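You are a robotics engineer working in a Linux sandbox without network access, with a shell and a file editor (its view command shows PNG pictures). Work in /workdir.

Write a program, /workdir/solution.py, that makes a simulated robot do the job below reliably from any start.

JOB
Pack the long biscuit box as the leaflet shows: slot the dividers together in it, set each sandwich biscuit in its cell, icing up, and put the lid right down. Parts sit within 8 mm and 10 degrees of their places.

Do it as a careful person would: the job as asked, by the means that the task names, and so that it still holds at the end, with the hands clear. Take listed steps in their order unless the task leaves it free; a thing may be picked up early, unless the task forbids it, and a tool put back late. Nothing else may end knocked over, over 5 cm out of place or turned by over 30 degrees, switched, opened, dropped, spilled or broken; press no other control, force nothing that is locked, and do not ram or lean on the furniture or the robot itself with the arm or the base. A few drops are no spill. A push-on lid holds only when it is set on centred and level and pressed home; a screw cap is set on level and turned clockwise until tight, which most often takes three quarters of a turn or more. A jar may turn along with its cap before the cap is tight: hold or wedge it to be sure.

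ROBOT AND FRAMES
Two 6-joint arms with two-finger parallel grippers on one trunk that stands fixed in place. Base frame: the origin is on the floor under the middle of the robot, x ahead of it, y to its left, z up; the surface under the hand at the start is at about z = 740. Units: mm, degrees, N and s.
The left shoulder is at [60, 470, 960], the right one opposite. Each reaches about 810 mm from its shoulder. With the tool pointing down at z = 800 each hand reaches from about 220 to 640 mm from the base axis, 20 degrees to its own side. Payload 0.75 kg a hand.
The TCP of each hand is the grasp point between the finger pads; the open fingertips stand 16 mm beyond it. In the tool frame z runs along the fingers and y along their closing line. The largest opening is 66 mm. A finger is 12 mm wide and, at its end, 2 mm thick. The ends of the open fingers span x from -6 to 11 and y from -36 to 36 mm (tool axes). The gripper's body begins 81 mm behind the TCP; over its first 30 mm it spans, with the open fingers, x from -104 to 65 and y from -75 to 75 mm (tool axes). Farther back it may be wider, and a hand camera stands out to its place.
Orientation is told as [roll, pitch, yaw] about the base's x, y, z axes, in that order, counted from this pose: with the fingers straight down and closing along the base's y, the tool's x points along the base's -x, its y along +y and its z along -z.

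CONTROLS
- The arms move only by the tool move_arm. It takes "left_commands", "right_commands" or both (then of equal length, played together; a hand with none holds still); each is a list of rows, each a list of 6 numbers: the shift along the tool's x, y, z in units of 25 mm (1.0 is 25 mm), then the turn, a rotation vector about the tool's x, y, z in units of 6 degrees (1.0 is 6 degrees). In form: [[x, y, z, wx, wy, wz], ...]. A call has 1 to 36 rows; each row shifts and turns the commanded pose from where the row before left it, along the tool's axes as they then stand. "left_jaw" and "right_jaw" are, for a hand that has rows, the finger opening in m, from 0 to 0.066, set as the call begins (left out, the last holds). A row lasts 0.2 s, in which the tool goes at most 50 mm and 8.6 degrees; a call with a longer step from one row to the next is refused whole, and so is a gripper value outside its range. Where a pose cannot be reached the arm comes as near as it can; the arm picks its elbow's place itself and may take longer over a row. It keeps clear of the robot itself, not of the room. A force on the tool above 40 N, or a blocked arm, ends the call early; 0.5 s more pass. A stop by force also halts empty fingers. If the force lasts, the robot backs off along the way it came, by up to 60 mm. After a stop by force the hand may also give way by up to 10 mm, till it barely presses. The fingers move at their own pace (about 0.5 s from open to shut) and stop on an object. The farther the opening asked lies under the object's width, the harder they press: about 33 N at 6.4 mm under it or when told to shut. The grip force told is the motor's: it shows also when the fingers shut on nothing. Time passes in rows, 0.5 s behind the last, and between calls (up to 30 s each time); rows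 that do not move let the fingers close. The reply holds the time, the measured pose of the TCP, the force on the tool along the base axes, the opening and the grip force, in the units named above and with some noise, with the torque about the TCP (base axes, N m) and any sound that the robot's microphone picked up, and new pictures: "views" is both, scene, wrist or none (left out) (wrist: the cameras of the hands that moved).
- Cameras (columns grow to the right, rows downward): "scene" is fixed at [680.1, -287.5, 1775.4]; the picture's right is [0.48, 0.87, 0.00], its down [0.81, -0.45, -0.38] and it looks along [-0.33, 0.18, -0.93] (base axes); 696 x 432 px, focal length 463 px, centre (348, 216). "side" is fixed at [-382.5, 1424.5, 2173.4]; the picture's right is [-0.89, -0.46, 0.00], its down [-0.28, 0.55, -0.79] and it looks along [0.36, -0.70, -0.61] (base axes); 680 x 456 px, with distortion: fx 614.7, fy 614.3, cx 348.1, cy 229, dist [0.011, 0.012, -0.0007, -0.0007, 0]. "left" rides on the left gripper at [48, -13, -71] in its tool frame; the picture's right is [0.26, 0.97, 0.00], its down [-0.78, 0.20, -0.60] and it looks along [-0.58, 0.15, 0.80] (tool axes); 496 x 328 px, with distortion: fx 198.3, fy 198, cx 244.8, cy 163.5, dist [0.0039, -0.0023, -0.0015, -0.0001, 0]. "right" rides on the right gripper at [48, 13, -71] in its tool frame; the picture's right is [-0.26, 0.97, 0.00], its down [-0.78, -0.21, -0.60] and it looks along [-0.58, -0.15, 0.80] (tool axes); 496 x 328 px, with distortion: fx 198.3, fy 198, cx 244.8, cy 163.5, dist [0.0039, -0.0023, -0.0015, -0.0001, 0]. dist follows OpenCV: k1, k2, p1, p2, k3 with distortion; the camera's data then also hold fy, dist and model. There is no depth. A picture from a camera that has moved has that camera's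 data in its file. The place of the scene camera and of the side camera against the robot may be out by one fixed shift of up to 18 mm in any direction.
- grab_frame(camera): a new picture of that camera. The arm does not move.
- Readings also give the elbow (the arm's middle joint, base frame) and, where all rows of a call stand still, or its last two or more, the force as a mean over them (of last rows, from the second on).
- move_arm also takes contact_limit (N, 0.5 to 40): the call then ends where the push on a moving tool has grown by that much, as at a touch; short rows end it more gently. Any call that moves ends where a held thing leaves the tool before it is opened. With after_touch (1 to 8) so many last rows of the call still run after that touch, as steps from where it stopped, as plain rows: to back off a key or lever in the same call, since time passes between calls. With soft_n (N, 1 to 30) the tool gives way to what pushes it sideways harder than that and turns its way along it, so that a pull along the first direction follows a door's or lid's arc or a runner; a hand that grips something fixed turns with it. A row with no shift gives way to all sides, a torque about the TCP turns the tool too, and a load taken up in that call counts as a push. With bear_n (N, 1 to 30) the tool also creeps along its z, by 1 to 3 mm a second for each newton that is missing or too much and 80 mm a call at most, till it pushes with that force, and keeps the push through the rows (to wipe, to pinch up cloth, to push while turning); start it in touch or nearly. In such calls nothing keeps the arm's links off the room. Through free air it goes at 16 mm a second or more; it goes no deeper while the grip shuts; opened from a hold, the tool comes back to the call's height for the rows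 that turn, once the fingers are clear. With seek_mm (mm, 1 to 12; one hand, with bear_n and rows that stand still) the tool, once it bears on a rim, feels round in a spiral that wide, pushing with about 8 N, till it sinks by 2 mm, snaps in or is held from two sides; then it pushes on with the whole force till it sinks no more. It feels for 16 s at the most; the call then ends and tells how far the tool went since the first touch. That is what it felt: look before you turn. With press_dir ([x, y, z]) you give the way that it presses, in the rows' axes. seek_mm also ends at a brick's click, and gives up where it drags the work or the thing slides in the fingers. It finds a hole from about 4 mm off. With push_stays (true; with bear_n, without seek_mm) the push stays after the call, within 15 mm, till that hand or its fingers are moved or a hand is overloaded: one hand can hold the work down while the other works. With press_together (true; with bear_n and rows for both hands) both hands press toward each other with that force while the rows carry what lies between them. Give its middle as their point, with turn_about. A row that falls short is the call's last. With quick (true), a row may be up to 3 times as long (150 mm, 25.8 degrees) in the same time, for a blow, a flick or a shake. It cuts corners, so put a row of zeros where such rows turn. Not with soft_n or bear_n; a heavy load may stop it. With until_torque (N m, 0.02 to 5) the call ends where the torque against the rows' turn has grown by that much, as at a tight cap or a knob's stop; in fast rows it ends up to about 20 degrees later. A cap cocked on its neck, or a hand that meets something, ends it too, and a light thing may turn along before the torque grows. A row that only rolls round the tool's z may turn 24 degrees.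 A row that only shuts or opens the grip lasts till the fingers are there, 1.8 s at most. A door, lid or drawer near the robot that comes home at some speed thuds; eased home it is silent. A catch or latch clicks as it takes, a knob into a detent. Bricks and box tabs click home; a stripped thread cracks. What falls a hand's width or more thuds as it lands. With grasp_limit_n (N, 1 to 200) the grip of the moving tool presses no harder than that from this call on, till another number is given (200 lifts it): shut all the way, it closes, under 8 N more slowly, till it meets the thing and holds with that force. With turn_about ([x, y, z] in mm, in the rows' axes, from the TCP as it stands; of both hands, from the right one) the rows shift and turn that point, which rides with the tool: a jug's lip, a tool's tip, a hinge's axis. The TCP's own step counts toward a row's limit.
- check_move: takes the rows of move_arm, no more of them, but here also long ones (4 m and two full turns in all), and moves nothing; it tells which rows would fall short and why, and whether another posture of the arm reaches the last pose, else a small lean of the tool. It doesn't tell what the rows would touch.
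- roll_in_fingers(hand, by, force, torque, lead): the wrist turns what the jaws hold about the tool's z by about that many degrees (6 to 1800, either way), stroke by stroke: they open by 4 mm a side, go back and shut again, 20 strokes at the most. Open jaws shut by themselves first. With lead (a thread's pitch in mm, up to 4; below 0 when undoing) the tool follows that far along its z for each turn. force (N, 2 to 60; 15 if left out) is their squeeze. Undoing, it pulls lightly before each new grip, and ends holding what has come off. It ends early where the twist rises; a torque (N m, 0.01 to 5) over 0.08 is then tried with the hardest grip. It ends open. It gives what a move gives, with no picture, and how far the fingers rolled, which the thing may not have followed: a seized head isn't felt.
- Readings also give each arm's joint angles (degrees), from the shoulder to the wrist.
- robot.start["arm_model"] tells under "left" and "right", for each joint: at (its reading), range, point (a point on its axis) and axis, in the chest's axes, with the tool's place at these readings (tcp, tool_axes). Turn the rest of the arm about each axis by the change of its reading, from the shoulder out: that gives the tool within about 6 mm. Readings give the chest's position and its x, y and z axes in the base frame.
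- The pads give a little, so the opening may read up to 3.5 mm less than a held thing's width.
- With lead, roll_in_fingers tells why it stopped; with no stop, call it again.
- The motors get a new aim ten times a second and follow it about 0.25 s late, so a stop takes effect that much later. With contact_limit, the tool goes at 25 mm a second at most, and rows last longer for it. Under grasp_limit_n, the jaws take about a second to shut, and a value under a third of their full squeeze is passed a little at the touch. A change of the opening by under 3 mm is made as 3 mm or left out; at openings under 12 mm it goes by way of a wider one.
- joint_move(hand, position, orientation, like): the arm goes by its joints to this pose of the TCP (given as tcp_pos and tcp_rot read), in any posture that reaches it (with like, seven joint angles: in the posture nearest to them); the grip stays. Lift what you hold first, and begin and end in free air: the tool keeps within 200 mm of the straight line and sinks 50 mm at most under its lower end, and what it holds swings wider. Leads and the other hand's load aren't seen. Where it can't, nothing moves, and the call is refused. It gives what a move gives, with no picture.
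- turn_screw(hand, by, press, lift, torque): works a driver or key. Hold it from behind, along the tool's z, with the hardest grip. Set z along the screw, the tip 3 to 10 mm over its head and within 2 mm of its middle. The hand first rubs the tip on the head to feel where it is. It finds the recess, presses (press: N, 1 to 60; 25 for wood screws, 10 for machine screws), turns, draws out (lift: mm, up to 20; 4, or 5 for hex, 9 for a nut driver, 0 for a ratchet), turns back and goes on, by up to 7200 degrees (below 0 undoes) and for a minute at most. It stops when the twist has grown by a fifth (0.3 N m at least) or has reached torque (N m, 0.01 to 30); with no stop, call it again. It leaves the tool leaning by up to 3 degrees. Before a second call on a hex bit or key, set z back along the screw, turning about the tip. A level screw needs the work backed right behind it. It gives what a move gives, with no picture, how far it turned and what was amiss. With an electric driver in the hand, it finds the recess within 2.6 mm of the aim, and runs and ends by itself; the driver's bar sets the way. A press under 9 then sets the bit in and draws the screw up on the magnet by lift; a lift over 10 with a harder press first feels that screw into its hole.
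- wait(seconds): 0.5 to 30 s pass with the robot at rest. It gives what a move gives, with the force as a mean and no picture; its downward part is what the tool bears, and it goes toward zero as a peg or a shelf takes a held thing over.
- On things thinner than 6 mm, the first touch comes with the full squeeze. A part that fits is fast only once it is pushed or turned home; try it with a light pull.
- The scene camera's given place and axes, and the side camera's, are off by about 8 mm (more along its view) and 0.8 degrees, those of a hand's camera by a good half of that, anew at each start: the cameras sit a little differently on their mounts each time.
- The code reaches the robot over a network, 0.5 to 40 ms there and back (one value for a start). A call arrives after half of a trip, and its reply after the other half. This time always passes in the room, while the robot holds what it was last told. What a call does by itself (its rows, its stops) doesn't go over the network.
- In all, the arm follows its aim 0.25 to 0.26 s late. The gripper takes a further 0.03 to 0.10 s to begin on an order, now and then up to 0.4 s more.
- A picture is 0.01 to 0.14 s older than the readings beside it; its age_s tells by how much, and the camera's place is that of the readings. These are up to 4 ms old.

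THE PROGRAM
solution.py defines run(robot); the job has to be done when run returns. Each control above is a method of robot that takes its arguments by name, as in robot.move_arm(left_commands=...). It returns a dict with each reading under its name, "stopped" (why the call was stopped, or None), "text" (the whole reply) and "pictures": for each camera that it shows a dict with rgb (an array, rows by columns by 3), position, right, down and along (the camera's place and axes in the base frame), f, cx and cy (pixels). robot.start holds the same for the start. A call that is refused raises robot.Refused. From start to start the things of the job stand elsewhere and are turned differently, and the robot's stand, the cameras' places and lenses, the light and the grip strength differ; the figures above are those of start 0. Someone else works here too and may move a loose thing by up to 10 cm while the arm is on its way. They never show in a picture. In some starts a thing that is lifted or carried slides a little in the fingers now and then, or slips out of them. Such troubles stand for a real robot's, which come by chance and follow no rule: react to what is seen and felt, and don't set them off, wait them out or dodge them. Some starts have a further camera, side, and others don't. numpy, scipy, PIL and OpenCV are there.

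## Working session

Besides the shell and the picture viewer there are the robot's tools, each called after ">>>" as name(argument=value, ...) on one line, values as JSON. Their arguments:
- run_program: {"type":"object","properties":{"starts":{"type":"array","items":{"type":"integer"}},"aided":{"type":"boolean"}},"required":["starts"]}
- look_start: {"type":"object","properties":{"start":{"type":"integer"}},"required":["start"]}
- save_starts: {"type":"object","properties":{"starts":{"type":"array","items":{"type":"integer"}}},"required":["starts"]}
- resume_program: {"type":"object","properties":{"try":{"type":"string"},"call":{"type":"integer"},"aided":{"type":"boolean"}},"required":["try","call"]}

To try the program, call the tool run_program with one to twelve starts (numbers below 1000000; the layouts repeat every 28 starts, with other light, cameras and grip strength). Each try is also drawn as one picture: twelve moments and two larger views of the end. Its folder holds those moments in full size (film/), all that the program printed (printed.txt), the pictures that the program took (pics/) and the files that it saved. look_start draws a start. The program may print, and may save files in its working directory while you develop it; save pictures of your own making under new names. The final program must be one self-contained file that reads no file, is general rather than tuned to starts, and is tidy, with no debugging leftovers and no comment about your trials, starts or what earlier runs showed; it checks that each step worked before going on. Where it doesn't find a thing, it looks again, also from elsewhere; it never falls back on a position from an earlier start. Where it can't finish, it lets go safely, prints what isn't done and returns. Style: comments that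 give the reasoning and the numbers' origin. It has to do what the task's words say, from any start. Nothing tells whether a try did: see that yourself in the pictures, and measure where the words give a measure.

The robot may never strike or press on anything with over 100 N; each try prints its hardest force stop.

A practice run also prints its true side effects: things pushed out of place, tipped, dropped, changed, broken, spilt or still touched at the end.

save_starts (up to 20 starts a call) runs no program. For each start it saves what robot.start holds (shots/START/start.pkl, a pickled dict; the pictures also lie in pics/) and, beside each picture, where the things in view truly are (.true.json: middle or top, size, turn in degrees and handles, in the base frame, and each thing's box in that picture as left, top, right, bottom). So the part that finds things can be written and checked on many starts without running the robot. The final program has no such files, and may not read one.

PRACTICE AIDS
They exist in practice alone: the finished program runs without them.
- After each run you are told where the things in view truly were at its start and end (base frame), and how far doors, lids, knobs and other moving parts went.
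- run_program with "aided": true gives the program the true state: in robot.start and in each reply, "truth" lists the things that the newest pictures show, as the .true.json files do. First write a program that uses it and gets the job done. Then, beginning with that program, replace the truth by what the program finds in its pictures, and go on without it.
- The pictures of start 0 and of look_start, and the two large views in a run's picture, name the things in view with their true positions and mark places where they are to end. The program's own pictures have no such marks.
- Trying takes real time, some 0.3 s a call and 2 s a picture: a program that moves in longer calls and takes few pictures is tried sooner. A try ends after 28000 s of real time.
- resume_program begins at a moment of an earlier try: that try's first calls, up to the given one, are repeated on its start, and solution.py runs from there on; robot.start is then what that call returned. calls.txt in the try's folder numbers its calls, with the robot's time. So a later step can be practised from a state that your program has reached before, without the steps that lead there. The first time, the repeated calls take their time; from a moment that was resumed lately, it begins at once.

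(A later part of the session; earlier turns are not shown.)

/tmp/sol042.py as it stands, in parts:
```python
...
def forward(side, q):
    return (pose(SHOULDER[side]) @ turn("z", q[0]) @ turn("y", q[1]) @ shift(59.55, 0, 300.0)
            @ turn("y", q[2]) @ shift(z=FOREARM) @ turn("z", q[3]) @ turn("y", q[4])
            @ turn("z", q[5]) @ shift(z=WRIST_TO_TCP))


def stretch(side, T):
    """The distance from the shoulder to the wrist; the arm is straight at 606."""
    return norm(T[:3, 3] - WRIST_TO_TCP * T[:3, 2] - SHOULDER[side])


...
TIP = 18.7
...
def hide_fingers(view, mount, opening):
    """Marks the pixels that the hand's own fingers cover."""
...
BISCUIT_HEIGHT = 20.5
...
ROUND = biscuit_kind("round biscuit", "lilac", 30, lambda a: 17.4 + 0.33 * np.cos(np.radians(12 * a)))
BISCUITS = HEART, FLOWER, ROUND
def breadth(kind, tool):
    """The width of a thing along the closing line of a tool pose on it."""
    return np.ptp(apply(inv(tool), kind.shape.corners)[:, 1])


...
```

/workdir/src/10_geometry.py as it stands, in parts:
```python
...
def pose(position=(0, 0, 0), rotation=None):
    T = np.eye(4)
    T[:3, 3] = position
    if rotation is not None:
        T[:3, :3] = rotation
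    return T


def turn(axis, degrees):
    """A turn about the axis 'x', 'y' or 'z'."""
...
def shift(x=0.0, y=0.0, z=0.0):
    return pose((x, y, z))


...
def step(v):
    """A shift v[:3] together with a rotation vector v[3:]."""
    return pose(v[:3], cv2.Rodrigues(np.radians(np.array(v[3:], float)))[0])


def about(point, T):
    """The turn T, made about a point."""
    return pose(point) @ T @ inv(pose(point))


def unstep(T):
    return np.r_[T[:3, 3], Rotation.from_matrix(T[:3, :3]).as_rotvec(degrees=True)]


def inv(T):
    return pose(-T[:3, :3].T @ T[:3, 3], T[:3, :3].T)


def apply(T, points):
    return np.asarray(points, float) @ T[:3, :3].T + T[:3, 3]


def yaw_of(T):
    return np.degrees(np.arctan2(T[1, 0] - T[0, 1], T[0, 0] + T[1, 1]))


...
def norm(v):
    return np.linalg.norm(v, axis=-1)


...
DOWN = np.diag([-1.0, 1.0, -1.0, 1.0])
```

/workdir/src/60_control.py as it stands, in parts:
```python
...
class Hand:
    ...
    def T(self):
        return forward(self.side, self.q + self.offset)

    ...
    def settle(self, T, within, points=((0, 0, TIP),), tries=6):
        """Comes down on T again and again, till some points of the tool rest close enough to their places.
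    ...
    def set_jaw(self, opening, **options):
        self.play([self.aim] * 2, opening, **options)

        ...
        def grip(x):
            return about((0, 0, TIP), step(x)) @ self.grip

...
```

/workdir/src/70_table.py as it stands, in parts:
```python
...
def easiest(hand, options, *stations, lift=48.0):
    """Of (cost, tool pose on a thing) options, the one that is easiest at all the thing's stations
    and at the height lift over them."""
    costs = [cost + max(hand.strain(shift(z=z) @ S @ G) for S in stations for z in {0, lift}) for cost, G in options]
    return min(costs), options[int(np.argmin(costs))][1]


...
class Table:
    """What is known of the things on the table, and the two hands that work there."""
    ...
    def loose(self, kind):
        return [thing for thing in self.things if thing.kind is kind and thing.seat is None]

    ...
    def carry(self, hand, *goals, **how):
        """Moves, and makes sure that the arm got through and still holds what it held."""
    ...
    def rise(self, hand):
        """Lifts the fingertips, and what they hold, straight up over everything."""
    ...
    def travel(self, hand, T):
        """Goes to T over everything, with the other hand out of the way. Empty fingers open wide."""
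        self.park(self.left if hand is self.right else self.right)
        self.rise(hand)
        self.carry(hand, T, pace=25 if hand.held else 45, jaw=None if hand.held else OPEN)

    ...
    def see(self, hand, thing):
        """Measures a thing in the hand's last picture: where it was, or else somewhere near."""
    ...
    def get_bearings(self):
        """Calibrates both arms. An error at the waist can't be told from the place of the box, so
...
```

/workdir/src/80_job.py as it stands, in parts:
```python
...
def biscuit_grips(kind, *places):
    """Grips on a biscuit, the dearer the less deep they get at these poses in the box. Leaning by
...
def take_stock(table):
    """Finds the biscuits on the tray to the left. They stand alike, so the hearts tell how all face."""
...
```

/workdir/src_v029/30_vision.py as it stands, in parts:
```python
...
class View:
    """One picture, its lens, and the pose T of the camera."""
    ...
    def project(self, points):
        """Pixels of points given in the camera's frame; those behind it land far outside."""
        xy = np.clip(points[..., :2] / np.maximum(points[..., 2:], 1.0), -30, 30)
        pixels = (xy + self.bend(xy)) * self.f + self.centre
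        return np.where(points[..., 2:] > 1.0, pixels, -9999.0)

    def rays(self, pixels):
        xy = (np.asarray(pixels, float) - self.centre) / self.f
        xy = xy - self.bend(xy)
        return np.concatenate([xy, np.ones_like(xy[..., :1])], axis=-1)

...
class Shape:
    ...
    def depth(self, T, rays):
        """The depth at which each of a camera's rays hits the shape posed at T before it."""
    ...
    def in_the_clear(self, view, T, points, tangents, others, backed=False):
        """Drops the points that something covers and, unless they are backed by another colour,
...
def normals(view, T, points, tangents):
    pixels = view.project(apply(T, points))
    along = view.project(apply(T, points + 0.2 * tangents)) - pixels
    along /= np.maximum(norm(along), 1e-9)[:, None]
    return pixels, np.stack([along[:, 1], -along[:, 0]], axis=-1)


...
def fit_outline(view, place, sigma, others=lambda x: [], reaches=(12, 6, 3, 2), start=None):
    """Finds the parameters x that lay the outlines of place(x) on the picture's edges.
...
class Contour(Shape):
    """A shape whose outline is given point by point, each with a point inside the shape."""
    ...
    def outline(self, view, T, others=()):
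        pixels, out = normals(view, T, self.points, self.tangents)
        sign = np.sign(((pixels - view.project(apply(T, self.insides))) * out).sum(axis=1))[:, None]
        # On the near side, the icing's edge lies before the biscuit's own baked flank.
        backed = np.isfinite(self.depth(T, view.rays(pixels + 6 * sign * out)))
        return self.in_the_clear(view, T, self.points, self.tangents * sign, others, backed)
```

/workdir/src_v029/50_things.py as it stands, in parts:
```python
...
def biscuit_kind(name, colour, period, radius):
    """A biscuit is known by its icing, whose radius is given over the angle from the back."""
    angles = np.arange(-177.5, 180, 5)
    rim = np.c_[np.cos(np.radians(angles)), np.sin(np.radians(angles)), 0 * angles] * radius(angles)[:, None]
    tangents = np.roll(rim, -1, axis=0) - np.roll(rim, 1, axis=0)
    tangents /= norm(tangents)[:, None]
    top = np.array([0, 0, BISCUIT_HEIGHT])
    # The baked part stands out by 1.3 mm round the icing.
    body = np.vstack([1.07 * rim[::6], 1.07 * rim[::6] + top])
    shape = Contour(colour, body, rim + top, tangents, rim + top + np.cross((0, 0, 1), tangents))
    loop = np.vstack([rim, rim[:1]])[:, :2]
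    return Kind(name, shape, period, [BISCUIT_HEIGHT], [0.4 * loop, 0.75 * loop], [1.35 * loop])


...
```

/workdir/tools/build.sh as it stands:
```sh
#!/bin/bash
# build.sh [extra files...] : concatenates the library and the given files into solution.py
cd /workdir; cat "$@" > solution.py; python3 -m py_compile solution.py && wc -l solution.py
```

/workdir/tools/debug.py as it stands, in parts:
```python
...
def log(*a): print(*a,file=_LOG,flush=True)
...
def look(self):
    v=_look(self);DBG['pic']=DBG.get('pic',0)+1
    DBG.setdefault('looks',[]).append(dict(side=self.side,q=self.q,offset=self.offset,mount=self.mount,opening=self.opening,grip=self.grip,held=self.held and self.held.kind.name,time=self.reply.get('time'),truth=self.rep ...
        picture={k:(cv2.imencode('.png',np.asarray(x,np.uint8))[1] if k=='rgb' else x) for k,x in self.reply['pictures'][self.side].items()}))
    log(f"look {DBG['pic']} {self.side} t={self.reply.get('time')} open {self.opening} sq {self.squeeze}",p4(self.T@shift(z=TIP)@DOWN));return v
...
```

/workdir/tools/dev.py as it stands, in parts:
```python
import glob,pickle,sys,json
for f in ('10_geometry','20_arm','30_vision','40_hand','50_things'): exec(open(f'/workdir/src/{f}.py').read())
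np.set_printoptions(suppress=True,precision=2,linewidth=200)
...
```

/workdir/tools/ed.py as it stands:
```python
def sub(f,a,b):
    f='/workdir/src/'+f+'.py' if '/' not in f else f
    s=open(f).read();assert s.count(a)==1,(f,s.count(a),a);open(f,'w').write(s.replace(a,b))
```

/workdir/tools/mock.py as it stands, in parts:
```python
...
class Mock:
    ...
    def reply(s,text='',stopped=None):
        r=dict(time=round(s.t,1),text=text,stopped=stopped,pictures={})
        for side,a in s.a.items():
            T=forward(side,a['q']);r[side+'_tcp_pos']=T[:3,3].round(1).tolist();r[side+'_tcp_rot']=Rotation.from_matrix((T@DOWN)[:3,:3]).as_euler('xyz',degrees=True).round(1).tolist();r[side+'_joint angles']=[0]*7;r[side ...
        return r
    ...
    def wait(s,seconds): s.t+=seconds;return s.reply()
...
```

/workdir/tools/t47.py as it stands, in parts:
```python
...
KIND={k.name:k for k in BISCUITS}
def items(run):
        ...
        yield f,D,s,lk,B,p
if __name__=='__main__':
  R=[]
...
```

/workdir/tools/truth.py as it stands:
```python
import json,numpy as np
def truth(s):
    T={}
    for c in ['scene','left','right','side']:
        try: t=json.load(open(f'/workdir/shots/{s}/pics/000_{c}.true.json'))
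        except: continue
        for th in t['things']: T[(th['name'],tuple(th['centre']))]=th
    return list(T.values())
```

```bash
cd /workdir; grep -n -A12 "^class View" src/30_vision.py | head -20; grep -n -A14 "def in_the_clear" src/30_vision.py; grep -n -A42 "^def fit_outline" src/30_vision.py; cat > tools/t48.py <<'E'
exec(open('tools/t47.py').read().split("if __name__")[0])
S=[]
for f,D,s,lk,B,p in items('044'):
    if s['low']: continue
    pic=dict(lk['picture']);pic['rgb']=cv2.imdecode(pic['rgb'],1);v=View(pic);v.T=s['T']@lk['mount'];hide_fingers(v,lk['mount'],lk['opening'])
    H=inv(s['box'])@s['T']@DOWN;y=yaw_of(H);lean=-unstep(turn('z',-y)@H)[4]
    S.append((v,s,lk,p,y,lean))
def evaluate(t,scale,stretchy=-.3,wide=4,top=0):
    def outline(self,view,T,others=()):
        P=self.points*(scale,scale,1)+(0,0,top)
        pixels,out=normals(view,T,P,self.tangents)
        sign=np.sign(((pixels-view.project(apply(T,self.insides+(0,0,top))))*out).sum(axis=1))[:,None]
        backed=np.isfinite(self.depth(T,view.rays(pixels+6*sign*out)))
        eye=inv(T)[:2,3]-P[:,:2];n=(P-self.insides)[:,:2];c=(eye*n).sum(1)/norm(eye)/norm(n)
        P=P-np.c_[0*c,0*c,t*np.clip(.5+c,0,1)]
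        return self.in_the_clear(view,T,P,self.tangents*sign,others,backed)
    Contour.outline=outline;R=[]
    for v,s,lk,p,y,lean in S:
        kind=KIND[s['kind']];g=s['grip'];narrow=min(lk['opening']/breadth(kind,inv(g)),1)
        squash=about(g[:3,3]*(1,0,1),np.diag([narrow**stretchy,narrow,1,1]));grip=lambda x:about((0,0,TIP),step(x))@g
        fit=fit_outline(v,lambda x:[(kind.shape,inv(lk['mount'])@squash@grip(x))],np.multiply((3,2,2,2,3,5),(wide,wide,wide,1,1,1)),lambda x:[],(12,8,5,3,2,2))
        e=turn('z',-y)[:3,:3]@(p-apply(inv(s['box'])@s['T']@grip(fit.x),(0,0,10.5)))
        R.append(('frh'.index(s['kind'][0]),lean,*e,fit.share,narrow))
    R=np.array(R);print('t',t,'scale',scale,'str',stretchy,'top',top,'share %.3f'%R[:,5].mean())
    for k in range(3):
        print('   ','frh'[k],' | '.join(f"{A[:,[2,4]].mean(0)}±{A[:,2].std():.1f}" for lo,hi in((-5,6),(6,18),(18,40)) for A in [R[(R[:,0]==k)&(R[:,1]>=lo)&(R[:,1]<hi)]] if len(A)))
    return R
if __name__=='__main__':
    for t,sc in((0,1),(1,.98),(2,.96),(2,.98),(3,.96)): evaluate(t,sc)
E
time python3 tools/t48.py
```

```text
40:class View:
41-    """One picture, its lens, and the pose T of the camera."""
42-
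43-    def __init__(self, picture):
44-        self.rgb = np.asarray(picture["rgb"], np.float32)
45-        self.smooth = cv2.GaussianBlur(self.rgb, (0, 0), 0.6)
46-        self.size = np.array(self.rgb.shape[1::-1])
47-        self.f = np.array([picture["f"], picture.get("fy", picture["f"])], float)
48-        self.centre = np.array([picture["cx"], picture["cy"]], float) - 0.5
49-        self.dist = np.array(picture.get("dist", np.zeros(5)), float)
50-        axes = np.array([picture["right"], picture["down"], picture["along"]], float).T
51-        self.T = pose(picture["position"], Rotation.from_matrix(axes).as_matrix())
52-        self.hidden = np.zeros(self.rgb.shape[:2], np.float32)
162:    def in_the_clear(self, view, T, points, tangents, others, backed=False):
163-        """Drops the points that something covers and, unless they are backed by another colour,
164-        those that lie before the shape's own."""
165-        pixels, out = normals(view, T, points, tangents)
166-        depth = apply(T, points)[:, 2]
167-        keep = view.shows(pixels)
168-        outside, inside = view.rays(pixels + 2.0 * out), view.rays(pixels - 1.0 * out)
169-        behind, alike = np.full(len(points), np.inf), np.zeros(len(points), bool)
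170-        for shape, U in others:
171-            hit = shape.depth(U, outside)
172-            if U is not T:
173-                keep &= np.minimum(hit, shape.depth(U, inside)) > depth - 3
174-            alike = np.where(hit < behind, {shape.colour, self.colour} in ({self.colour}, {"pink", "rose"}), alike)
175-            behind = np.minimum(hit, behind)
176-        keep &= backed | ~alike
219:def fit_outline(view, place, sigma, others=lambda x: [], reaches=(12, 6, 3, 2), start=None):
220-    """Finds the parameters x that lay the outlines of place(x) on the picture's edges.
221-
222-    place(x) lists (shape, pose in the camera's frame), and others(x) what else may be in the
223-    way; x is expected within sigma of zero.
224-    The search narrows through reaches (pixels), and stray edges are weighted out.
225-    """
226-    sigma = np.asarray(sigma, float)
227-    x = np.zeros(len(sigma)) if start is None else np.array(start, float)
228-    information, matched, expected = np.zeros((len(x), len(x))), 0, 0
229-    for reach in reaches:
230-        placed = place(x)
231-        found, expected = [], 0
232-        for i, (shape, T) in enumerate(placed):
233-            points, tangents = shape.outline(view, T, others(x) + placed[:i] + placed[i + 1:])
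234-            pixels, out = normals(view, T, points, tangents)
235-            offset, clear = find_edges(view, shape.colour, pixels, out, reach)
236-            good = clear > 0.25
237-            found.append((points[good], out[good], (pixels + offset[:, None] * out)[good], clear[good]))
238-            expected += len(points)
239-        trust = np.concatenate([f[3] for f in found])
240-        if len(trust) < 6:
241-            return Fit(x, information * 0, 0, expected)
242-
243-        def misses(v):
244-            return np.concatenate([((view.project(apply(T, points)) - edge) * out).sum(axis=1)
245-                                   for (_, T), (points, out, edge, _) in zip(place(v), found)])
246-
247-        for scale in (reach / 2, reach / 4, reach / 6):
248-            miss = misses(x)
249-            J = np.stack([(misses(x + 0.01 * e) - miss) / 0.01 for e in np.eye(len(x))], axis=1)
250-            # Neighbouring points share their errors, so each counts as if it were 1 px uncertain.
251-            weight = trust / (1 + (miss / max(scale, 0.5)) ** 2) ** 2
252-            information = J.T @ (J * weight[:, None])
253-            x = x - np.linalg.solve(information + np.diag(sigma ** -2.0),
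254-                                    J.T @ (weight * miss) + x / sigma ** 2)
255-        matched = int((np.abs(misses(x)) < 1.0).sum())
256-    return Fit(x, information, matched, expected)
257-
258-
259-class Contour(Shape):
260-    """A shape whose outline is given point by point, each with a point inside the shape."""
261-
t 0 scale 1 str -0.3 top 0 share 0.848
    f [-0.5  1.6]±0.5 | [0.2 0.6]±0.9 | [1.2 0.8]±0.8
    r [0.5 1.2]±0.5 | [ 1.2 -0.9]±0.4
    h [-1.1  2.2]±1.0 | [ 1.6 -0.9]±2.1 | [2. 0.]±3.2
t 1 scale 0.98 str -0.3 top 0 share 0.851
    f [0.2 0.4]±0.4 | [ 0.9 -0.4]±0.8 | [1.8 0.1]±0.7
    r [ 1.2 -0.1]±0.5 | [ 1.8 -2. ]±0.5
    h [-0.6  1. ]±1.0 | [ 1.8 -1.5]±1.8 | [ 2.  -0.4]±3.0
t 2 scale 0.96 str -0.3 top 0 share 0.818
    f [ 0.7 -0.9]±0.4 | [ 1.3 -1.2]±0.7 | [ 3. -1.]±0.7
    r [ 1.8 -1.4]±0.5 | [ 2.3 -3. ]±0.5
    h [-0.  -0.5]±1.0 | [ 1.7 -2.2]±1.7 | [ 2.6 -1.8]±3.0
t 2 scale 0.98 str -0.3 top 0 share 0.851
    f [-0.1  0.7]±0.4 | [0.2 0.1]±0.7 | [1.1 0.3]±0.7
    r [0.8 0.2]±0.6 | [ 1.3 -1.6]±0.5
    h [-1.   1.5]±1.1 | [ 1.  -0.9]±1.6 | [ 0.8 -0.1]±2.5
t 3 scale 0.96 str -0.3 top 0 share 0.752
    f [ 0.4 -0.5]±0.5 | [ 0.5 -0.6]±0.7 | [ 1.3 -0.2]±0.9
    r [ 1.3 -0.9]±0.6 | [ 1.7 -2.4]±0.5
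    h [-0.5 -0.3]±1.0 | [ 0.7 -1.7]±1.6 | [ 1.2 -1.4]±2.5
real	0m8.565s
user	0m8.398s
sys	0m0.272s
```

```bash
cd /workdir; cat > tools/t49.py <<'E'
exec(open('tools/t48.py').read().split("if __name__")[0])
P=[]
for f,D,s,lk,B,p in items('044'):
    if s['low']: continue
    k=D['looks'][s['pic']-2]
    if k['held'] or k['side']!=lk['side']: continue
    pic=dict(k['picture']);pic['rgb']=cv2.imdecode(pic['rgb'],1);v=View(pic);H=forward(k['side'],k['q']+k['offset']);v.T=H@k['mount'];hide_fingers(v,k['mount'],k['opening'])
    y=yaw_of(H@DOWN);lean=-unstep(turn('z',-y)@H@DOWN)[4]
    HB=inv(s['box'])@s['T']@DOWN;e0=turn('z',-yaw_of(HB))[:3,:3]@(p-apply(inv(s['box'])@s['T']@s['prior'],(0,0,10.5)))
    P.append((v,s,y,lean,e0,stretch(k['side'],H)))
for t,sc in((0,1),(2,.98)):
    evaluate(t,sc);R=[]
    for v,s,y,lean,e0,st in P:
        kind=KIND[s['kind']];Rz=turn('z',-y)[:3,:3];out=[]
        for sz in (.01,10):
            fit=fit_outline(v,lambda x:[(kind.shape,inv(v.T)@pose(x[:3])@s['source']@turn('z',x[3]))],(15,15,sz,10),lambda x:[],(12,8,5,3,2,2));out.append(Rz@fit.x[:3])
        R.append(('frh'.index(s['kind'][0]),lean,s['source'][2,3],out[0][0],out[1][0],out[1][2],e0[0],e0[2],st))
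    R=np.array(R)
    for k in range(3):
        for lo,hi in((-5,6),(6,18),(18,40)):
            A=R[(R[:,0]==k)&(R[:,1]>=lo)&(R[:,1]<hi)]
            if len(A): print('frh'[k],lo,len(A),'z, plane fwd, size fwd, size up, true fwd, true up, stretch',A[:,2:].mean(0),A[:,3:].std(0))
E
python3 tools/t49.py | grep -v "^  "
```

```text
Traceback (most recent call last):
  File "/workdir/tools/t49.py", line 1, in <module>
    exec(open('tools/t48.py').read().split("if __name__")[0])
    ~~~~^^^^^^^^^^^^^^^^^^^^^^^^^^^^^^^^^^^^^^^^^^^^^^^^^^^^^
  File "<string>", line 1
    exec(open('tools/t47.py').read().split("
                                           ^
SyntaxError: unterminated string literal (detected at line 1)
```

```bash
cd /workdir; sed -i '1s/.*/exec(open("tools\/t48.py").read().rsplit("if __name__",1)[0])/' tools/t49.py; python3 tools/t49.py | grep -v "^  "
```

```text
t 0 scale 1 str -0.3 top 0 share 0.848
f -5 8 z, plane fwd, size fwd, size up, true fwd, true up, stretch [741.3  -0.1  -0.1  -0.1   0.6   0.3 442.6] [ 1.3  0.9  1.2  0.7  0.9 92. ]
f 6 8 z, plane fwd, size fwd, size up, true fwd, true up, stretch [742.5   1.6   0.8   1.    2.1  -0.6 444.2] [ 1.7  0.7  1.2  1.   1.8 67.8]
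f 18 9 z, plane fwd, size fwd, size up, true fwd, true up, stretch [744.3   3.9   1.7   2.9   4.6  -2.1 503.9] [ 1.1  0.4  0.8  1.5  0.9 95.3]
r -5 5 z, plane fwd, size fwd, size up, true fwd, true up, stretch [740.8  -0.1  -0.   -0.2   1.2   2.  503.1] [ 1.1  0.6  1.2  0.6  0.8 43.2]
r 6 7 z, plane fwd, size fwd, size up, true fwd, true up, stretch [740.6   0.6   0.3   0.5   1.    0.5 494.7] [ 1.5  0.8  1.2  0.8  1.1 49.2]
h -5 8 z, plane fwd, size fwd, size up, true fwd, true up, stretch [741.   -0.7  -0.3  -1.   -0.1   1.9 459.5] [ 1.1  0.9  1.   0.8  0.6 61.7]
h 6 9 z, plane fwd, size fwd, size up, true fwd, true up, stretch [742.7   1.3   0.8   0.5   2.1  -0.2 509.6] [ 1.4  0.6  1.6  1.5  1.9 93.4]
h 18 8 z, plane fwd, size fwd, size up, true fwd, true up, stretch [744.2   3.8   1.3   2.4   3.4  -0.3 489. ] [ 4.1  1.4  3.5  1.9  1.6 90. ]
t 2 scale 0.98 str -0.3 top 0 share 0.851
f -5 8 z, plane fwd, size fwd, size up, true fwd, true up, stretch [741.3   0.2  -0.3   1.    0.6   0.3 442.6] [ 1.4  0.9  1.2  0.7  0.9 92. ]
f 6 8 z, plane fwd, size fwd, size up, true fwd, true up, stretch [742.5   1.9   0.9   1.5   2.1  -0.6 444.2] [ 1.6  1.1  0.9  1.   1.8 67.8]
f 18 9 z, plane fwd, size fwd, size up, true fwd, true up, stretch [744.3   5.    3.3   2.    4.6  -2.1 503.9] [ 1.1  0.6  0.9  1.5  0.9 95.3]
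r -5 5 z, plane fwd, size fwd, size up, true fwd, true up, stretch [740.8   0.1  -0.5   1.2   1.2   2.  503.1] [ 1.1  0.5  1.3  0.6  0.8 43.2]
r 6 7 z, plane fwd, size fwd, size up, true fwd, true up, stretch [740.6   1.    0.1   1.3   1.    0.5 494.7] [ 1.4  0.8  1.2  0.8  1.1 49.2]
h -5 8 z, plane fwd, size fwd, size up, true fwd, true up, stretch [741.   -0.3  -0.3  -0.1  -0.1   1.9 459.5] [ 1.2  0.9  1.   0.8  0.6 61.7]
h 6 9 z, plane fwd, size fwd, size up, true fwd, true up, stretch [742.7   1.8   1.5   0.5   2.1  -0.2 509.6] [ 1.5  0.9  1.4  1.5  1.9 93.4]
h 18 8 z, plane fwd, size fwd, size up, true fwd, true up, stretch [744.2   4.9   3.    2.1   3.4  -0.3 489. ] [ 4.2  2.6  2.   1.9  1.6 90. ]
```

```bash
cd /workdir; cat > tools/t49.py <<'E'
exec(open("tools/t48.py").read().rsplit("if __name__",1)[0])
import re
P=[]
for f,D,s,lk,B,p in items('044'):
    if s['low']: continue
    k=D['looks'][s['pic']-2]
    if k['held'] or k['side']!=lk['side']: continue
    L=open(f.replace('dbg.pkl','log.txt')).read().split(f"look {s['pic']-1} ")[1].split('\nlook')[0]
    off=np.array([float(x) for x in re.findall(r'off \[(.*?)\]',L)[-1].split()])
    pic=dict(k['picture']);pic['rgb']=cv2.imdecode(pic['rgb'],1);v=View(pic);H=forward(k['side'],k['q']+k['offset']);v.T=H@k['mount'];hide_fingers(v,k['mount'],k['opening'])
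    y=yaw_of(H@DOWN);lean=-unstep(turn('z',-y)@H@DOWN)[4];C=forward(k['side'],k['q']+off)@k['mount']
    HB=inv(s['box'])@s['T']@DOWN;e0=turn('z',y-yaw_of(HB))[:3,:3]@(p-apply(inv(s['box'])@s['T']@s['prior'],(0,0,10.5)))
    top=apply(s['source'],(0,0,20.5));P.append((v,s,y,lean,norm(top-C[:3,3]),norm(top+e0-C[:3,3]),C[2,3]-v.T[2,3]))
for t,sc in((0,1),(2,.98),(2,1)):
    evaluate(t,sc);R=[]
    for v,s,y,lean,r0,rt,dz in P:
        kind=KIND[s['kind']];out=[]
        for sz in (.01,10):
            fit=fit_outline(v,lambda x:[(kind.shape,inv(v.T)@pose(x[:3])@s['source']@turn('z',x[3]))],(15,15,sz,10),lambda x:[],(12,8,5,3,2,2));out.append(norm(apply(pose(fit.x[:3])@s['source'],(0,0,20.5))-v.T[:3,3]))
        R.append(('frh'.index(s['kind'][0]),lean,r0-rt,out[0]-rt,out[1]-rt,dz,rt))
    R=np.array(R)
    for k in range(3):
        for lo,hi in((-5,6),(6,18),(18,40)):
            A=R[(R[:,0]==k)&(R[:,1]>=lo)&(R[:,1]<hi)]
            if len(A): print('frh'[k],lo,len(A),'range error: used, plane, size; dz; range',A[:,2:].mean(0),A[:,2:].std(0))
E
python3 tools/t49.py | grep -v "^  "
```

```text
t 0 scale 1 str -0.3 top 0 share 0.848
f -5 8 range error: used, plane, size; dz; range [  0.1   0.1   0.2  -0.  120.8] [0.8 1.8 0.7 0.9 4.5]
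f 6 8 range error: used, plane, size; dz; range [ -1.7  -0.6  -1.9  -0.6 118.6] [1.4 1.8 1.4 0.8 4.8]
f 18 9 range error: used, plane, size; dz; range [ -4.7  -1.6  -5.2  -1.8 113. ] [1.1 1.7 1.1 0.7 3.7]
r -5 5 range error: used, plane, size; dz; range [  1.4   1.2   1.4   0.2 117.4] [0.7 1.4 0.6 1.1 3.4]
r 6 7 range error: used, plane, size; dz; range [ -0.    0.5  -0.1  -0.3 118.3] [0.9 1.2 1.  1.  4.1]
h -5 8 range error: used, plane, size; dz; range [  1.8   0.8   1.9   0.9 119.4] [0.7 1.3 0.6 0.8 3.7]
h 6 9 range error: used, plane, size; dz; range [ -1.4  -0.7  -1.4  -0.3 117.5] [2.4 1.4 2.9 0.9 4.7]
h 18 8 range error: used, plane, size; dz; range [ -2.6   0.4  -3.   -1.6 117.4] [2.4 2.1 3.7 1.9 4.9]
t 2 scale 0.98 str -0.3 top 0 share 0.851
f -5 8 range error: used, plane, size; dz; range [  0.1   0.2  -0.9  -0.  120.8] [0.8 1.8 0.8 0.9 4.5]
f 6 8 range error: used, plane, size; dz; range [ -1.7  -0.4  -2.3  -0.6 118.6] [1.4 1.7 1.1 0.8 4.8]
f 18 9 range error: used, plane, size; dz; range [ -4.7  -0.8  -3.4  -1.8 113. ] [1.1 1.7 1.  0.7 3.7]
r -5 5 range error: used, plane, size; dz; range [  1.4   1.3  -0.    0.2 117.4] [0.7 1.4 0.8 1.1 3.4]
r 6 7 range error: used, plane, size; dz; range [ -0.    0.6  -0.9  -0.3 118.3] [0.9 1.2 1.3 1.  4.1]
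h -5 8 range error: used, plane, size; dz; range [  1.8   1.    1.1   0.9 119.4] [0.7 1.3 0.7 0.8 3.7]
h 6 9 range error: used, plane, size; dz; range [ -1.4  -0.4  -1.   -0.3 117.5] [2.4 1.3 2.5 0.9 4.7]
h 18 8 range error: used, plane, size; dz; range [ -2.6   1.2  -1.6  -1.6 117.4] [2.4 2.  1.4 1.9 4.9]
t 2 scale 1 str -0.3 top 0 share 0.850
f -5 8 range error: used, plane, size; dz; range [  0.1   0.2   1.5  -0.  120.8] [0.8 1.8 0.8 0.9 4.5]
f 6 8 range error: used, plane, size; dz; range [ -1.7  -0.5   0.1  -0.6 118.6] [1.4 1.8 1.1 0.8 4.8]
f 18 9 range error: used, plane, size; dz; range [ -4.7  -0.6  -1.2  -1.8 113. ] [1.1 1.7 0.9 0.7 3.7]
r -5 5 range error: used, plane, size; dz; range [  1.4   1.3   2.3   0.2 117.4] [0.7 1.4 0.8 1.1 3.4]
r 6 7 range error: used, plane, size; dz; range [ -0.    0.5   1.4  -0.3 118.3] [0.9 1.2 1.3 1.  4.1]
h -5 8 range error: used, plane, size; dz; range [  1.8   1.    3.5   0.9 119.4] [0.7 1.3 0.7 0.8 3.7]
h 6 9 range error: used, plane, size; dz; range [ -1.4  -0.3   1.4  -0.3 117.5] [2.4 1.3 2.5 0.9 4.7]
h 18 8 range error: used, plane, size; dz; range [ -2.6   1.3   0.7  -1.6 117.4] [2.4 2.  1.3 1.9 4.9]
```

```bash
cd /workdir; cat > tools/t50.py <<'E'
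exec(open("tools/t49.py").read().split("for t,sc in((0,1)")[0])
def setmodel(t,k,scale,top):
    def outline(self,view,T,others=()):
        P=self.points*(scale,scale,1)+(0,0,top)
        pixels,out=normals(view,T,P,self.tangents)
        sign=np.sign(((pixels-view.project(apply(T,self.insides+(0,0,top))))*out).sum(axis=1))[:,None]
        backed=np.isfinite(self.depth(T,view.rays(pixels+6*sign*out)))
        eye=inv(T)[:3,3]-(0,0,20.5);eye/=norm(eye);n=(self.points-self.insides)[:,:2];c=n@eye[:2]/norm(n)
        if k<0: dz=-t*c
        else: s=norm(eye[:2]);dz=-t*s**k*np.clip(c/s,-.5,.5)
        return self.in_the_clear(view,T,P+np.c_[0*c,0*c,dz],self.tangents*sign,others,backed)
    Contour.outline=outline
def test(*a,stretchy=-.3):
    setmodel(*a);R=[];Q=[]
    for v,s,y,lean,r0,rt,dz in P:
        kind=KIND[s['kind']];out=[]
        for sz in (.01,10):
            fit=fit_outline(v,lambda x:[(kind.shape,inv(v.T)@pose(x[:3])@s['source']@turn('z',x[3]))],(15,15,sz,10),lambda x:[],(12,8,5,3,2,2));out.append(norm(apply(pose(fit.x[:3])@s['source'],(0,0,20.5))-v.T[:3,3]))
        R.append(('frh'.index(s['kind'][0]),lean,out[0]-rt,out[1]-rt,fit.share))
    for v,s,lk,p,y,lean in S:
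        kind=KIND[s['kind']];g=s['grip'];narrow=min(lk['opening']/breadth(kind,inv(g)),1)
        squash=about(g[:3,3]*(1,0,1),np.diag([narrow**stretchy,narrow,1,1]));grip=lambda x:about((0,0,TIP),step(x))@g
        fit=fit_outline(v,lambda x:[(kind.shape,inv(lk['mount'])@squash@grip(x))],(12,8,8,2,3,5),lambda x:[],(12,8,5,3,2,2))
        e=turn('z',-y)[:3,:3]@(apply(inv(s['box'])@s['T']@grip(fit.x),(0,0,10.5))-p)
        Q.append(('frh'.index(s['kind'][0]),lean,e[0],e[2],fit.share))
    R,Q=np.array(R),np.array(Q)
    def row(R,c): return ' | '.join(' '.join(f"{np.median(A[:,c]):4.1f}" for lo,hi in((-5,6),(6,18),(18,40)) for A in [R[(R[:,0]==k)&(R[:,1]>=lo)&(R[:,1]<hi)]] if len(A)) for k in range(3))
    print(a,stretchy,'share %.3f %.3f'%(R[:,4].mean(),Q[:,4].mean()),'plane %.1f'%R[:,2].mean(),'\n   tray size',row(R,3),'  held fwd',row(Q,2),' up %.1f'%np.median(Q[:,3]))
if __name__=='__main__':
    for a in ((0,0,1,0),(2.5,0,.99,-1),(3,1,.99,-1),(3.5,2,1,-1),(4.5,2,.99,-1),(1.5,-1,.99,-1),(2.2,-1,.99,-1)): test(*a)
E
python3 tools/t50.py
```

```text
(0, 0, 1, 0) -0.3 share 0.896 0.848 plane -0.1 
   tray size -0.1 -1.6 -5.2 |  1.1 -0.4 |  2.1 -2.2 -2.6   held fwd  0.3 -0.1 -1.2 | -0.2 -1.1 |  0.8 -2.3 -1.7  up -0.7
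(2.5, 0, 0.99, -1) -0.3 share 0.896 0.837 plane 0.3 
   tray size  0.4 -0.2 -1.1 |  1.2  1.1 |  3.0  0.3  1.1   held fwd  0.6  0.7 -0.1 | -0.1 -0.6 |  1.4 -0.8 -0.5  up -0.9
(3, 1, 0.99, -1) -0.3 share 0.913 0.845 plane 0.3 
   tray size -0.9 -1.2 -2.1 |  0.0 -0.5 |  1.3 -1.5 -0.5   held fwd  0.2  0.4 -0.1 | -0.3 -0.9 |  0.9 -1.0 -0.4  up -0.7
(3.5, 2, 1, -1) -0.3 share 0.920 0.853 plane 0.3 
   tray size -0.4 -1.0 -1.8 |  0.7 -0.2 |  1.8 -1.3  0.4   held fwd  0.6  0.6  0.7 | -0.0 -0.6 |  1.1 -0.8  0.4  up -1.1
(4.5, 2, 0.99, -1) -0.3 share 0.917 0.841 plane 0.3 
   tray size -1.4 -1.6 -1.9 | -0.3 -1.0 |  0.8 -1.8  0.4   held fwd  0.1  0.5  0.7 | -0.4 -0.8 |  0.8 -0.5  0.9  up -0.9
(1.5, -1, 0.99, -1) -0.3 share 0.921 0.853 plane 0.3 
   tray size -1.1 -1.9 -2.8 | -0.2 -0.9 |  1.0 -1.8 -0.5   held fwd  0.3 -0.3 -0.9 | -0.5 -1.5 |  0.8 -1.3 -0.7  up -0.2
(2.2, -1, 0.99, -1) -0.3 share 0.909 0.822 plane 0.3 
   tray size -0.6 -1.1 -1.4 |  0.1 -0.0 |  1.5 -0.6  1.6   held fwd  0.2  0.4 -0.4 | -0.3 -1.1 |  1.1  0.1 -0.2  up -0.8
```

```bash
cd /workdir; cat > /tmp/e.py <<'E'
exec(open('tools/ed.py').read())
sub('30_vision','''class Contour(Shape):
    """A shape whose outline is given point by point, each with a point inside the shape."""
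''','''class Icing(Shape):
    """A biscuit, whose outline is its icing's rim, given point by point, each with one 1 mm inside."""
''')
sub('30_vision','''        return self.in_the_clear(view, T, self.points, self.tangents * sign, others, backed)
''','''        # The icing is domed: from the side, its near edge shows lower and its far edge higher.
        eye = inv(T)[:3, 3] - self.points.mean(axis=0)
        points = self.points + np.outer((self.insides - self.points) @ eye / norm(eye), (0, 0, 1.9))
        return self.in_the_clear(view, T, points, self.tangents * sign, others, backed)
''')
sub('50_things','''    top = np.array([0, 0, BISCUIT_HEIGHT])
    # The baked part stands out by 1.3 mm round the icing.
    body = np.vstack([1.07 * rim[::6], 1.07 * rim[::6] + top])
    shape = Contour(colour, body, rim + top, tangents, rim + top + np.cross((0, 0, 1), tangents))
''','''    # The baked part stands out by 1.3 mm round the icing, whose rim lies 1 mm under its top.
    body = np.vstack([1.07 * rim[::6], 1.07 * rim[::6] + (0, 0, BISCUIT_HEIGHT)])
    rim[:, 2] = BISCUIT_HEIGHT - 1
    shape = Icing(colour, body, rim, tangents, rim + np.cross((0, 0, 1), tangents))
''')
E
python3 /tmp/e.py; grep -n Contour src/*.py tools/mock.py tools/debug.py | cut -c1-100; python3 - <<'E'
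import glob,re,numpy as np
for f in sorted(glob.glob('runs/042_*/log.txt')+glob.glob('runs/029_*/log.txt')):
    L=[l.split() for l in open(f) if l.startswith('shut')]
    full=[float(l[3]) for l in L if l[4].startswith('(200')]
    B=np.array([(float(l[2]),float(l[3])) for l in L if l[4].startswith(('(2.5','(3.0'))])
    if len(B) and full: print(f.split('/')[1],'full %.0f'%np.median(full),'n',len(B),'open %.1f min %.1f'%(B[:,0].mean(),B[:,0].min()),'force %.1f max %.1f'%(B[:,1].mean(),B[:,1].max()),'k %.2f'%(B[:,1].mean()/(35.3-B[:,0].mean())))
E
```

```text
src/40_hand.py:26:    return Contour("dark", wedge, np.array(points), np.array(tangents), wedge.mean
042_start116 full 33 n 14 open 31.1 min 29.3 force 3.8 max 5.4 k 0.90
042_start117 full 22 n 18 open 32.3 min 30.9 force 2.0 max 3.1 k 0.68
042_start118 full 33 n 14 open 29.5 min 26.6 force 3.6 max 5.2 k 0.62
042_start119 full 33 n 14 open 30.0 min 28.8 force 4.3 max 5.6 k 0.81
042_start120 full 33 n 14 open 28.4 min 0.0 force 5.2 max 20.8 k 0.75
042_start121 full 30 n 17 open 31.1 min 29.1 force 2.8 max 4.2 k 0.68
042_start122 full 25 n 14 open 31.5 min 30.6 force 2.9 max 7.6 k 0.77
042_start123 full 33 n 18 open 30.2 min 28.5 force 3.8 max 5.3 k 0.73
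042_start124 full 22 n 11 open 32.4 min 30.8 force 2.2 max 3.1 k 0.78
042_start125 full 33 n 16 open 30.2 min 27.8 force 3.6 max 4.7 k 0.71
042_start126 full 33 n 5 open 31.6 min 29.7 force 2.7 max 4.6 k 0.73
042_start127 full 26 n 10 open 28.7 min 0.0 force 4.2 max 19.6 k 0.64
```

```bash
cd /workdir; cat > /tmp/e.py <<'E'
exec(open('tools/ed.py').read())
sub('30_vision','''class Icing(Shape):
    """A biscuit, whose outline is its icing's rim, given point by point, each with one 1 mm inside."""

    def __init__(self, colour, solid, points, tangents, insides):
        super().__init__(colour, [solid], spacing=100.0)
        self.points, self.tangents, self.insides = points, tangents, insides
''','''class Contour(Shape):
    """A shape whose outline is given point by point, each with a point inside the shape."""

    def __init__(self, colour, solid, points, tangents, insides, dome=0.0):
        super().__init__(colour, [solid], spacing=100.0)
        self.points, self.tangents, self.insides, self.dome = points, tangents, insides, dome
''')
sub('30_vision','''        # The icing is domed: from the side, its near edge shows lower and its far edge higher.
''','''        # Seen from the side, a domed top shows its near edge lower and its far edge higher.
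''')
sub('30_vision','(0, 0, 1.9))','(0, 0, self.dome))')
sub('50_things','Icing(colour, body, rim, tangents, rim + np.cross((0, 0, 1), tangents))','Contour(colour, body, rim, tangents, rim + np.cross((0, 0, 1), tangents), dome=1.9)')
E
python3 /tmp/e.py; cat src/40_hand.py | sed -n 1,22p; cat > tools/x_wedge.py <<'E'

def run(robot):
    out=open('grips.txt','w')
    table=Table(robot);table.get_bearings();take_stock(table);hand=table.left
    things=sorted([t for k in BISCUITS for t in table.loose(k)],key=lambda t:(t.kind.name,t.T[0,3]))
    for i,b in enumerate(things):
        try:
            c,grip=easiest(hand,biscuit_grips(b.kind),b.T)
            w=breadth(b.kind,grip)-(1.2 if b.kind is ROUND else 0);d=(2,3,4)[i%3];s=[]
            for rep in range(3):
                table.travel(hand,shift(z=32)@b.T@grip);hand.look();table.see(hand,b);T=b.T@grip
                table.carry(hand,shift(z=14)@T,pace=5)
                os=[]
                for k in range(5):
                    if k: hand.set_jaw(w+8)
                    hand.set_jaw(w-d);hand.wait(1);os.append(hand.opening)
                    if abs(hand.opening-(w-d))<.6: break
                hand.settle(shift(z=14)@T,.7);e=unstep(inv(shift(z=14)@T)@hand.T)[1]
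                table.carry(hand,T,pace=1.5,touching=True);hand.wait(.5)
                a=[os,round(e,1),round(hand.T[2,3]-T[2,3],1),hand.opening,hand.squeeze]
                table.carry(hand,shift(z=20)@T,pace=4,touching=True);hand.look();a+=[hand.opening,hand.squeeze]
                tr=hand.reply['truth'];tr=tr['things'] if isinstance(tr,dict) else tr
                t=min([t for t in tr if 'sandwich' in t['name']],key=lambda t:norm(np.array(t['centre'][:2])-b.T[:2,3]));a+=[t['centre'][2]-754,t['tilt']]
                table.carry(hand,shift(z=1)@T,pace=3,touching=True);hand.set_jaw(w+17);table.rise(hand)
                s.append(a)
            print(b.kind.name[0],b.T[:2,3].round(),round(w,1),d,s,file=out,flush=True)
        except Trouble as t: print(t,file=out,flush=True)
E
tools/build.sh src/*.py tools/x_wedge.py
```

```text
# ---------------------------------------------------------------------------------------------
# The hand. Its finger was triangulated in the hand's camera at several openings: a wedge with a
# knuckle behind it. y counts outward from half the opening.
# ---------------------------------------------------------------------------------------------

TIP = 18.7
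WEDGE = np.array([(x, y, z) for xs, ys, z in (((-3.4, 6.7), (0.15, 1.35), TIP),
                                              ((-19.9, 16.8), (4.45, 21.9), -30.0))
                  for x in xs for y in ys])
KNUCKLE = np.array([(x, y, z) for x, z in ((14.4, -29.4), (24.3, -42.3), (26.3, -49), (14.8, -66.5),
                                           (-21, -30), (-21, -75)) for y in (5.1, 26.1)])


def on_finger(points, side, opening):
    return (np.asarray(points) + (0, opening / 2, 0)) * (1, side, 1)


def finger(side, opening):
    """The three edges round a fingertip that the hand's camera sees against the background."""
    wedge = on_finger(WEDGE, side, opening)
    points, tangents = [], []
    for a, b, parts in ((0, 4, np.linspace(0.03, 0.6, 16)), (3, 7, np.linspace(0.03, 0.5, 16)),
1610 solution.py
```

>>> run_program(starts=[118], aided=true)

```text
start 118: the program ran to its end; ended at 765 s after 453 calls; force stops 0; side effects: gb heart3 broken; gb heart6 broken; picture: runs/045_start118/film.png
truly, at the start (base frame, mm): long biscuit box middle [365.0, -124.0, 757.0], turned -101.0 degrees; long divider middle [337.0, -433.0, 759.0], turned -91.0 degrees; short divider middle [468.0, -360.0, 759.0], turned -1.0 degrees; short divider middle [467.0, -410.0, 759.0], turned -1.0 degrees; short divider middle [467.0, -460.0, 759.0], turned -1.0 degrees; short divider middle [466.0, -510.0, 759.0], turned -1.0 degrees; heart sandwich biscuit middle [357.0, 142.0, 754.0], turned -104.0 degrees; flower sandwich biscuit middle [325.0, 286.0, 754.0], turned -104.0 degrees; round sandwich biscuit middle [501.0, 175.0, 754.0], turned -104.0 degrees; heart sandwich biscuit middle [389.0, 271.0, 754.0], turned -104.0 degrees; flower sandwich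 biscuit middle [421.0, 127.0, 754.0], turned -104.0 degrees; flower sandwich biscuit middle [309.0, 222.0, 754.0], turned -104.0 degrees; heart sandwich biscuit middle [453.0, 255.0, 754.0], turned -104.0 degrees; round sandwich biscuit middle [485.0, 111.0, 754.0], turned -104.0 degrees; flower sandwich biscuit middle [373.0, 206.0, 754.0], turned -104.0 degrees; heart sandwich biscuit middle [293.0, 158.0, 754.0], turned -104.0 degrees
truly, at the end (base frame, mm): long biscuit box middle [365.0, -124.0, 757.0], turned -101.0 degrees; long divider middle [337.0, -433.0, 759.0], turned -91.0 degrees; short divider middle [468.0, -360.0, 759.0], turned -1.0 degrees; short divider middle [467.0, -410.0, 759.0], turned -1.0 degrees; short divider middle [467.0, -460.0, 759.0], turned -1.0 degrees; short divider middle [466.0, -510.0, 759.0], turned -1.0 degrees; heart sandwich biscuit middle [359.0, 142.0, 754.0], turned -104.0 degrees; flower sandwich biscuit middle [316.0, 275.0, 754.0], turned -106.0 degrees; round sandwich biscuit middle [499.0, 169.0, 754.0], turned -104.0 degrees; heart sandwich biscuit middle [393.0, 266.0, 752.0], turned -103.0 degrees; flower sandwich biscuit middle [421.0, 122.0, 754.0], turned -105.0 degrees; flower sandwich biscuit middle [315.0, 226.0, 753.0], turned -108.0 degrees; heart sandwich biscuit middle [431.0, 232.0, 758.0], turned 23.0 degrees; round sandwich biscuit middle [480.0, 104.0, 754.0], turned -105.0 degrees; flower sandwich biscuit middle [384.0, 212.0, 753.0], turned -104.0 degrees; heart sandwich biscuit middle [295.0, 151.0, 753.0], turned -105.0 degrees
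```

```bash
cd /workdir; sed 's/np.float64//g; s/[()]//g' runs/045_start118/grips.txt
```

```text
f [318. 230.] 34.5 2 [[[31.9], 0.2, 2.4, 31.9, 0.1, 31.9, 0.1, 0.0, 0], [[31.9], -0.1, 2.3, 32.2, 0.1, 31.9, 0.0, -1.0, 0], [[31.9], -0.1, 2.7, 31.9, 0.3, 31.9, 0.1, -1.0, 0]]
f [316. 279.] 34.5 3 [[[31.0], 0.1, 1.9, 31.0, 0.4, 31.0, 0.1, 0.0, 0], [[31.0], 0.3, 2.6, 31.2, 0.6, 31.0, 0.1, 0.0, 0], [[31.0], -0.4, 2.7, 31.2, 0.5, 31.0, 0.1, 0.0, 0]]
f [382. 215.] 34.5 4 [[[30.0], 0.2, 3.0, 30.0, 0.0, 30.0, 0.0, 0.0, 0], [[30.0], 0.4, 1.5, 30.0, 0.2, 30.0, 0.0, -1.0, 0], [[30.0], 0.4, 3.0, 30.0, 0.1, 30.0, 0.1, -1.0, 0]]
f [425. 131.] 34.5 2 [[[31.9], 0.2, 3.8, 31.9, 0.1, 31.9, 0.0, 0.0, 0], [[31.9], 0.8, 3.4, 31.9, 0.1, 31.9, 0.0, 0.0, 0], [[31.9], -0.1, 3.4, 31.9, 0.0, 31.9, 0.1, 0.0, 0]]
h [295. 153.] 34.5 3 [[[31.0], 0.4, 2.4, 31.2, 0.1, 31.0, 0.0, 0.0, 0], [[31.0], 0.1, 2.6, 31.2, 0.2, 31.0, 0.0, -1.0, 0], [[31.0], 0.1, 3.5, 31.2, 0.6, 31.0, 0.1, -1.0, 0]]
h [390. 268.] 38.0 4 [[[34.1], -0.3, 4.3, 34.1, 0.1, 34.1, 0.1, 0.0, 0], [[34.1], 0.4, 3.5, 34.1, 0.1, 34.1, 0.1, 0.0, 0], [[34.1], 1.1, 0.1, 33.8, 0.0, 34.1, 0.1, -2.0, 0]]
h [445. 258.] 38.0 2 [[[36.0], 0.2, 1.5, 36.0, 0.0, 36.0, 0.1, -1.0, 0], [[36.0], 1.6, 1.6, 35.5, 0.1, 36.0, 0.1, -2.0, 0], [[35.8], -0.9, 1.8, 35.8, 0.0, 35.8, 0.1, -2.0, 0]]
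r [487. 111.] 36.6 3 [[[33.6], -0.2, 6.8, 33.6, 0.0, 33.6, 0.2, 0.0, 0], [[33.6], 0.7, 5.9, 33.6, 0.1, 33.6, 0.1, 0.0, 0], [[33.6], 0.8, 7.3, 33.6, 0.0, 33.6, 0.0, 0.0, 0]]
r [500. 174.] 35.8 4 [[[31.7], -0.4, 6.8, 31.7, 0.1, 31.7, 0.1, 0.0, 0], [[31.7], -0.3, 5.6, 31.7, 0.1, 31.7, 0.0, 0.0, 0], [[31.7], -1.5, 7.4, 31.7, 0.0, 31.7, 0.0, 0.0, 0]]
```

```bash
cd /workdir && tools/build.sh src/*.py tools/debug.py && wc -l solution.py src/*.py && ls
```

```text
1658 solution.py
  1658 solution.py
    89 src/10_geometry.py
    35 src/20_arm.py
   275 src/30_vision.py
    51 src/40_hand.py
   125 src/50_things.py
   265 src/60_control.py
   327 src/70_table.py
   347 src/80_job.py
    69 src/90_run.py
  3241 total
__pycache__
pics
runs
shots
solution.py
src
src_old1
src_v027
src_v028
src_v029
start0
tools
v
```

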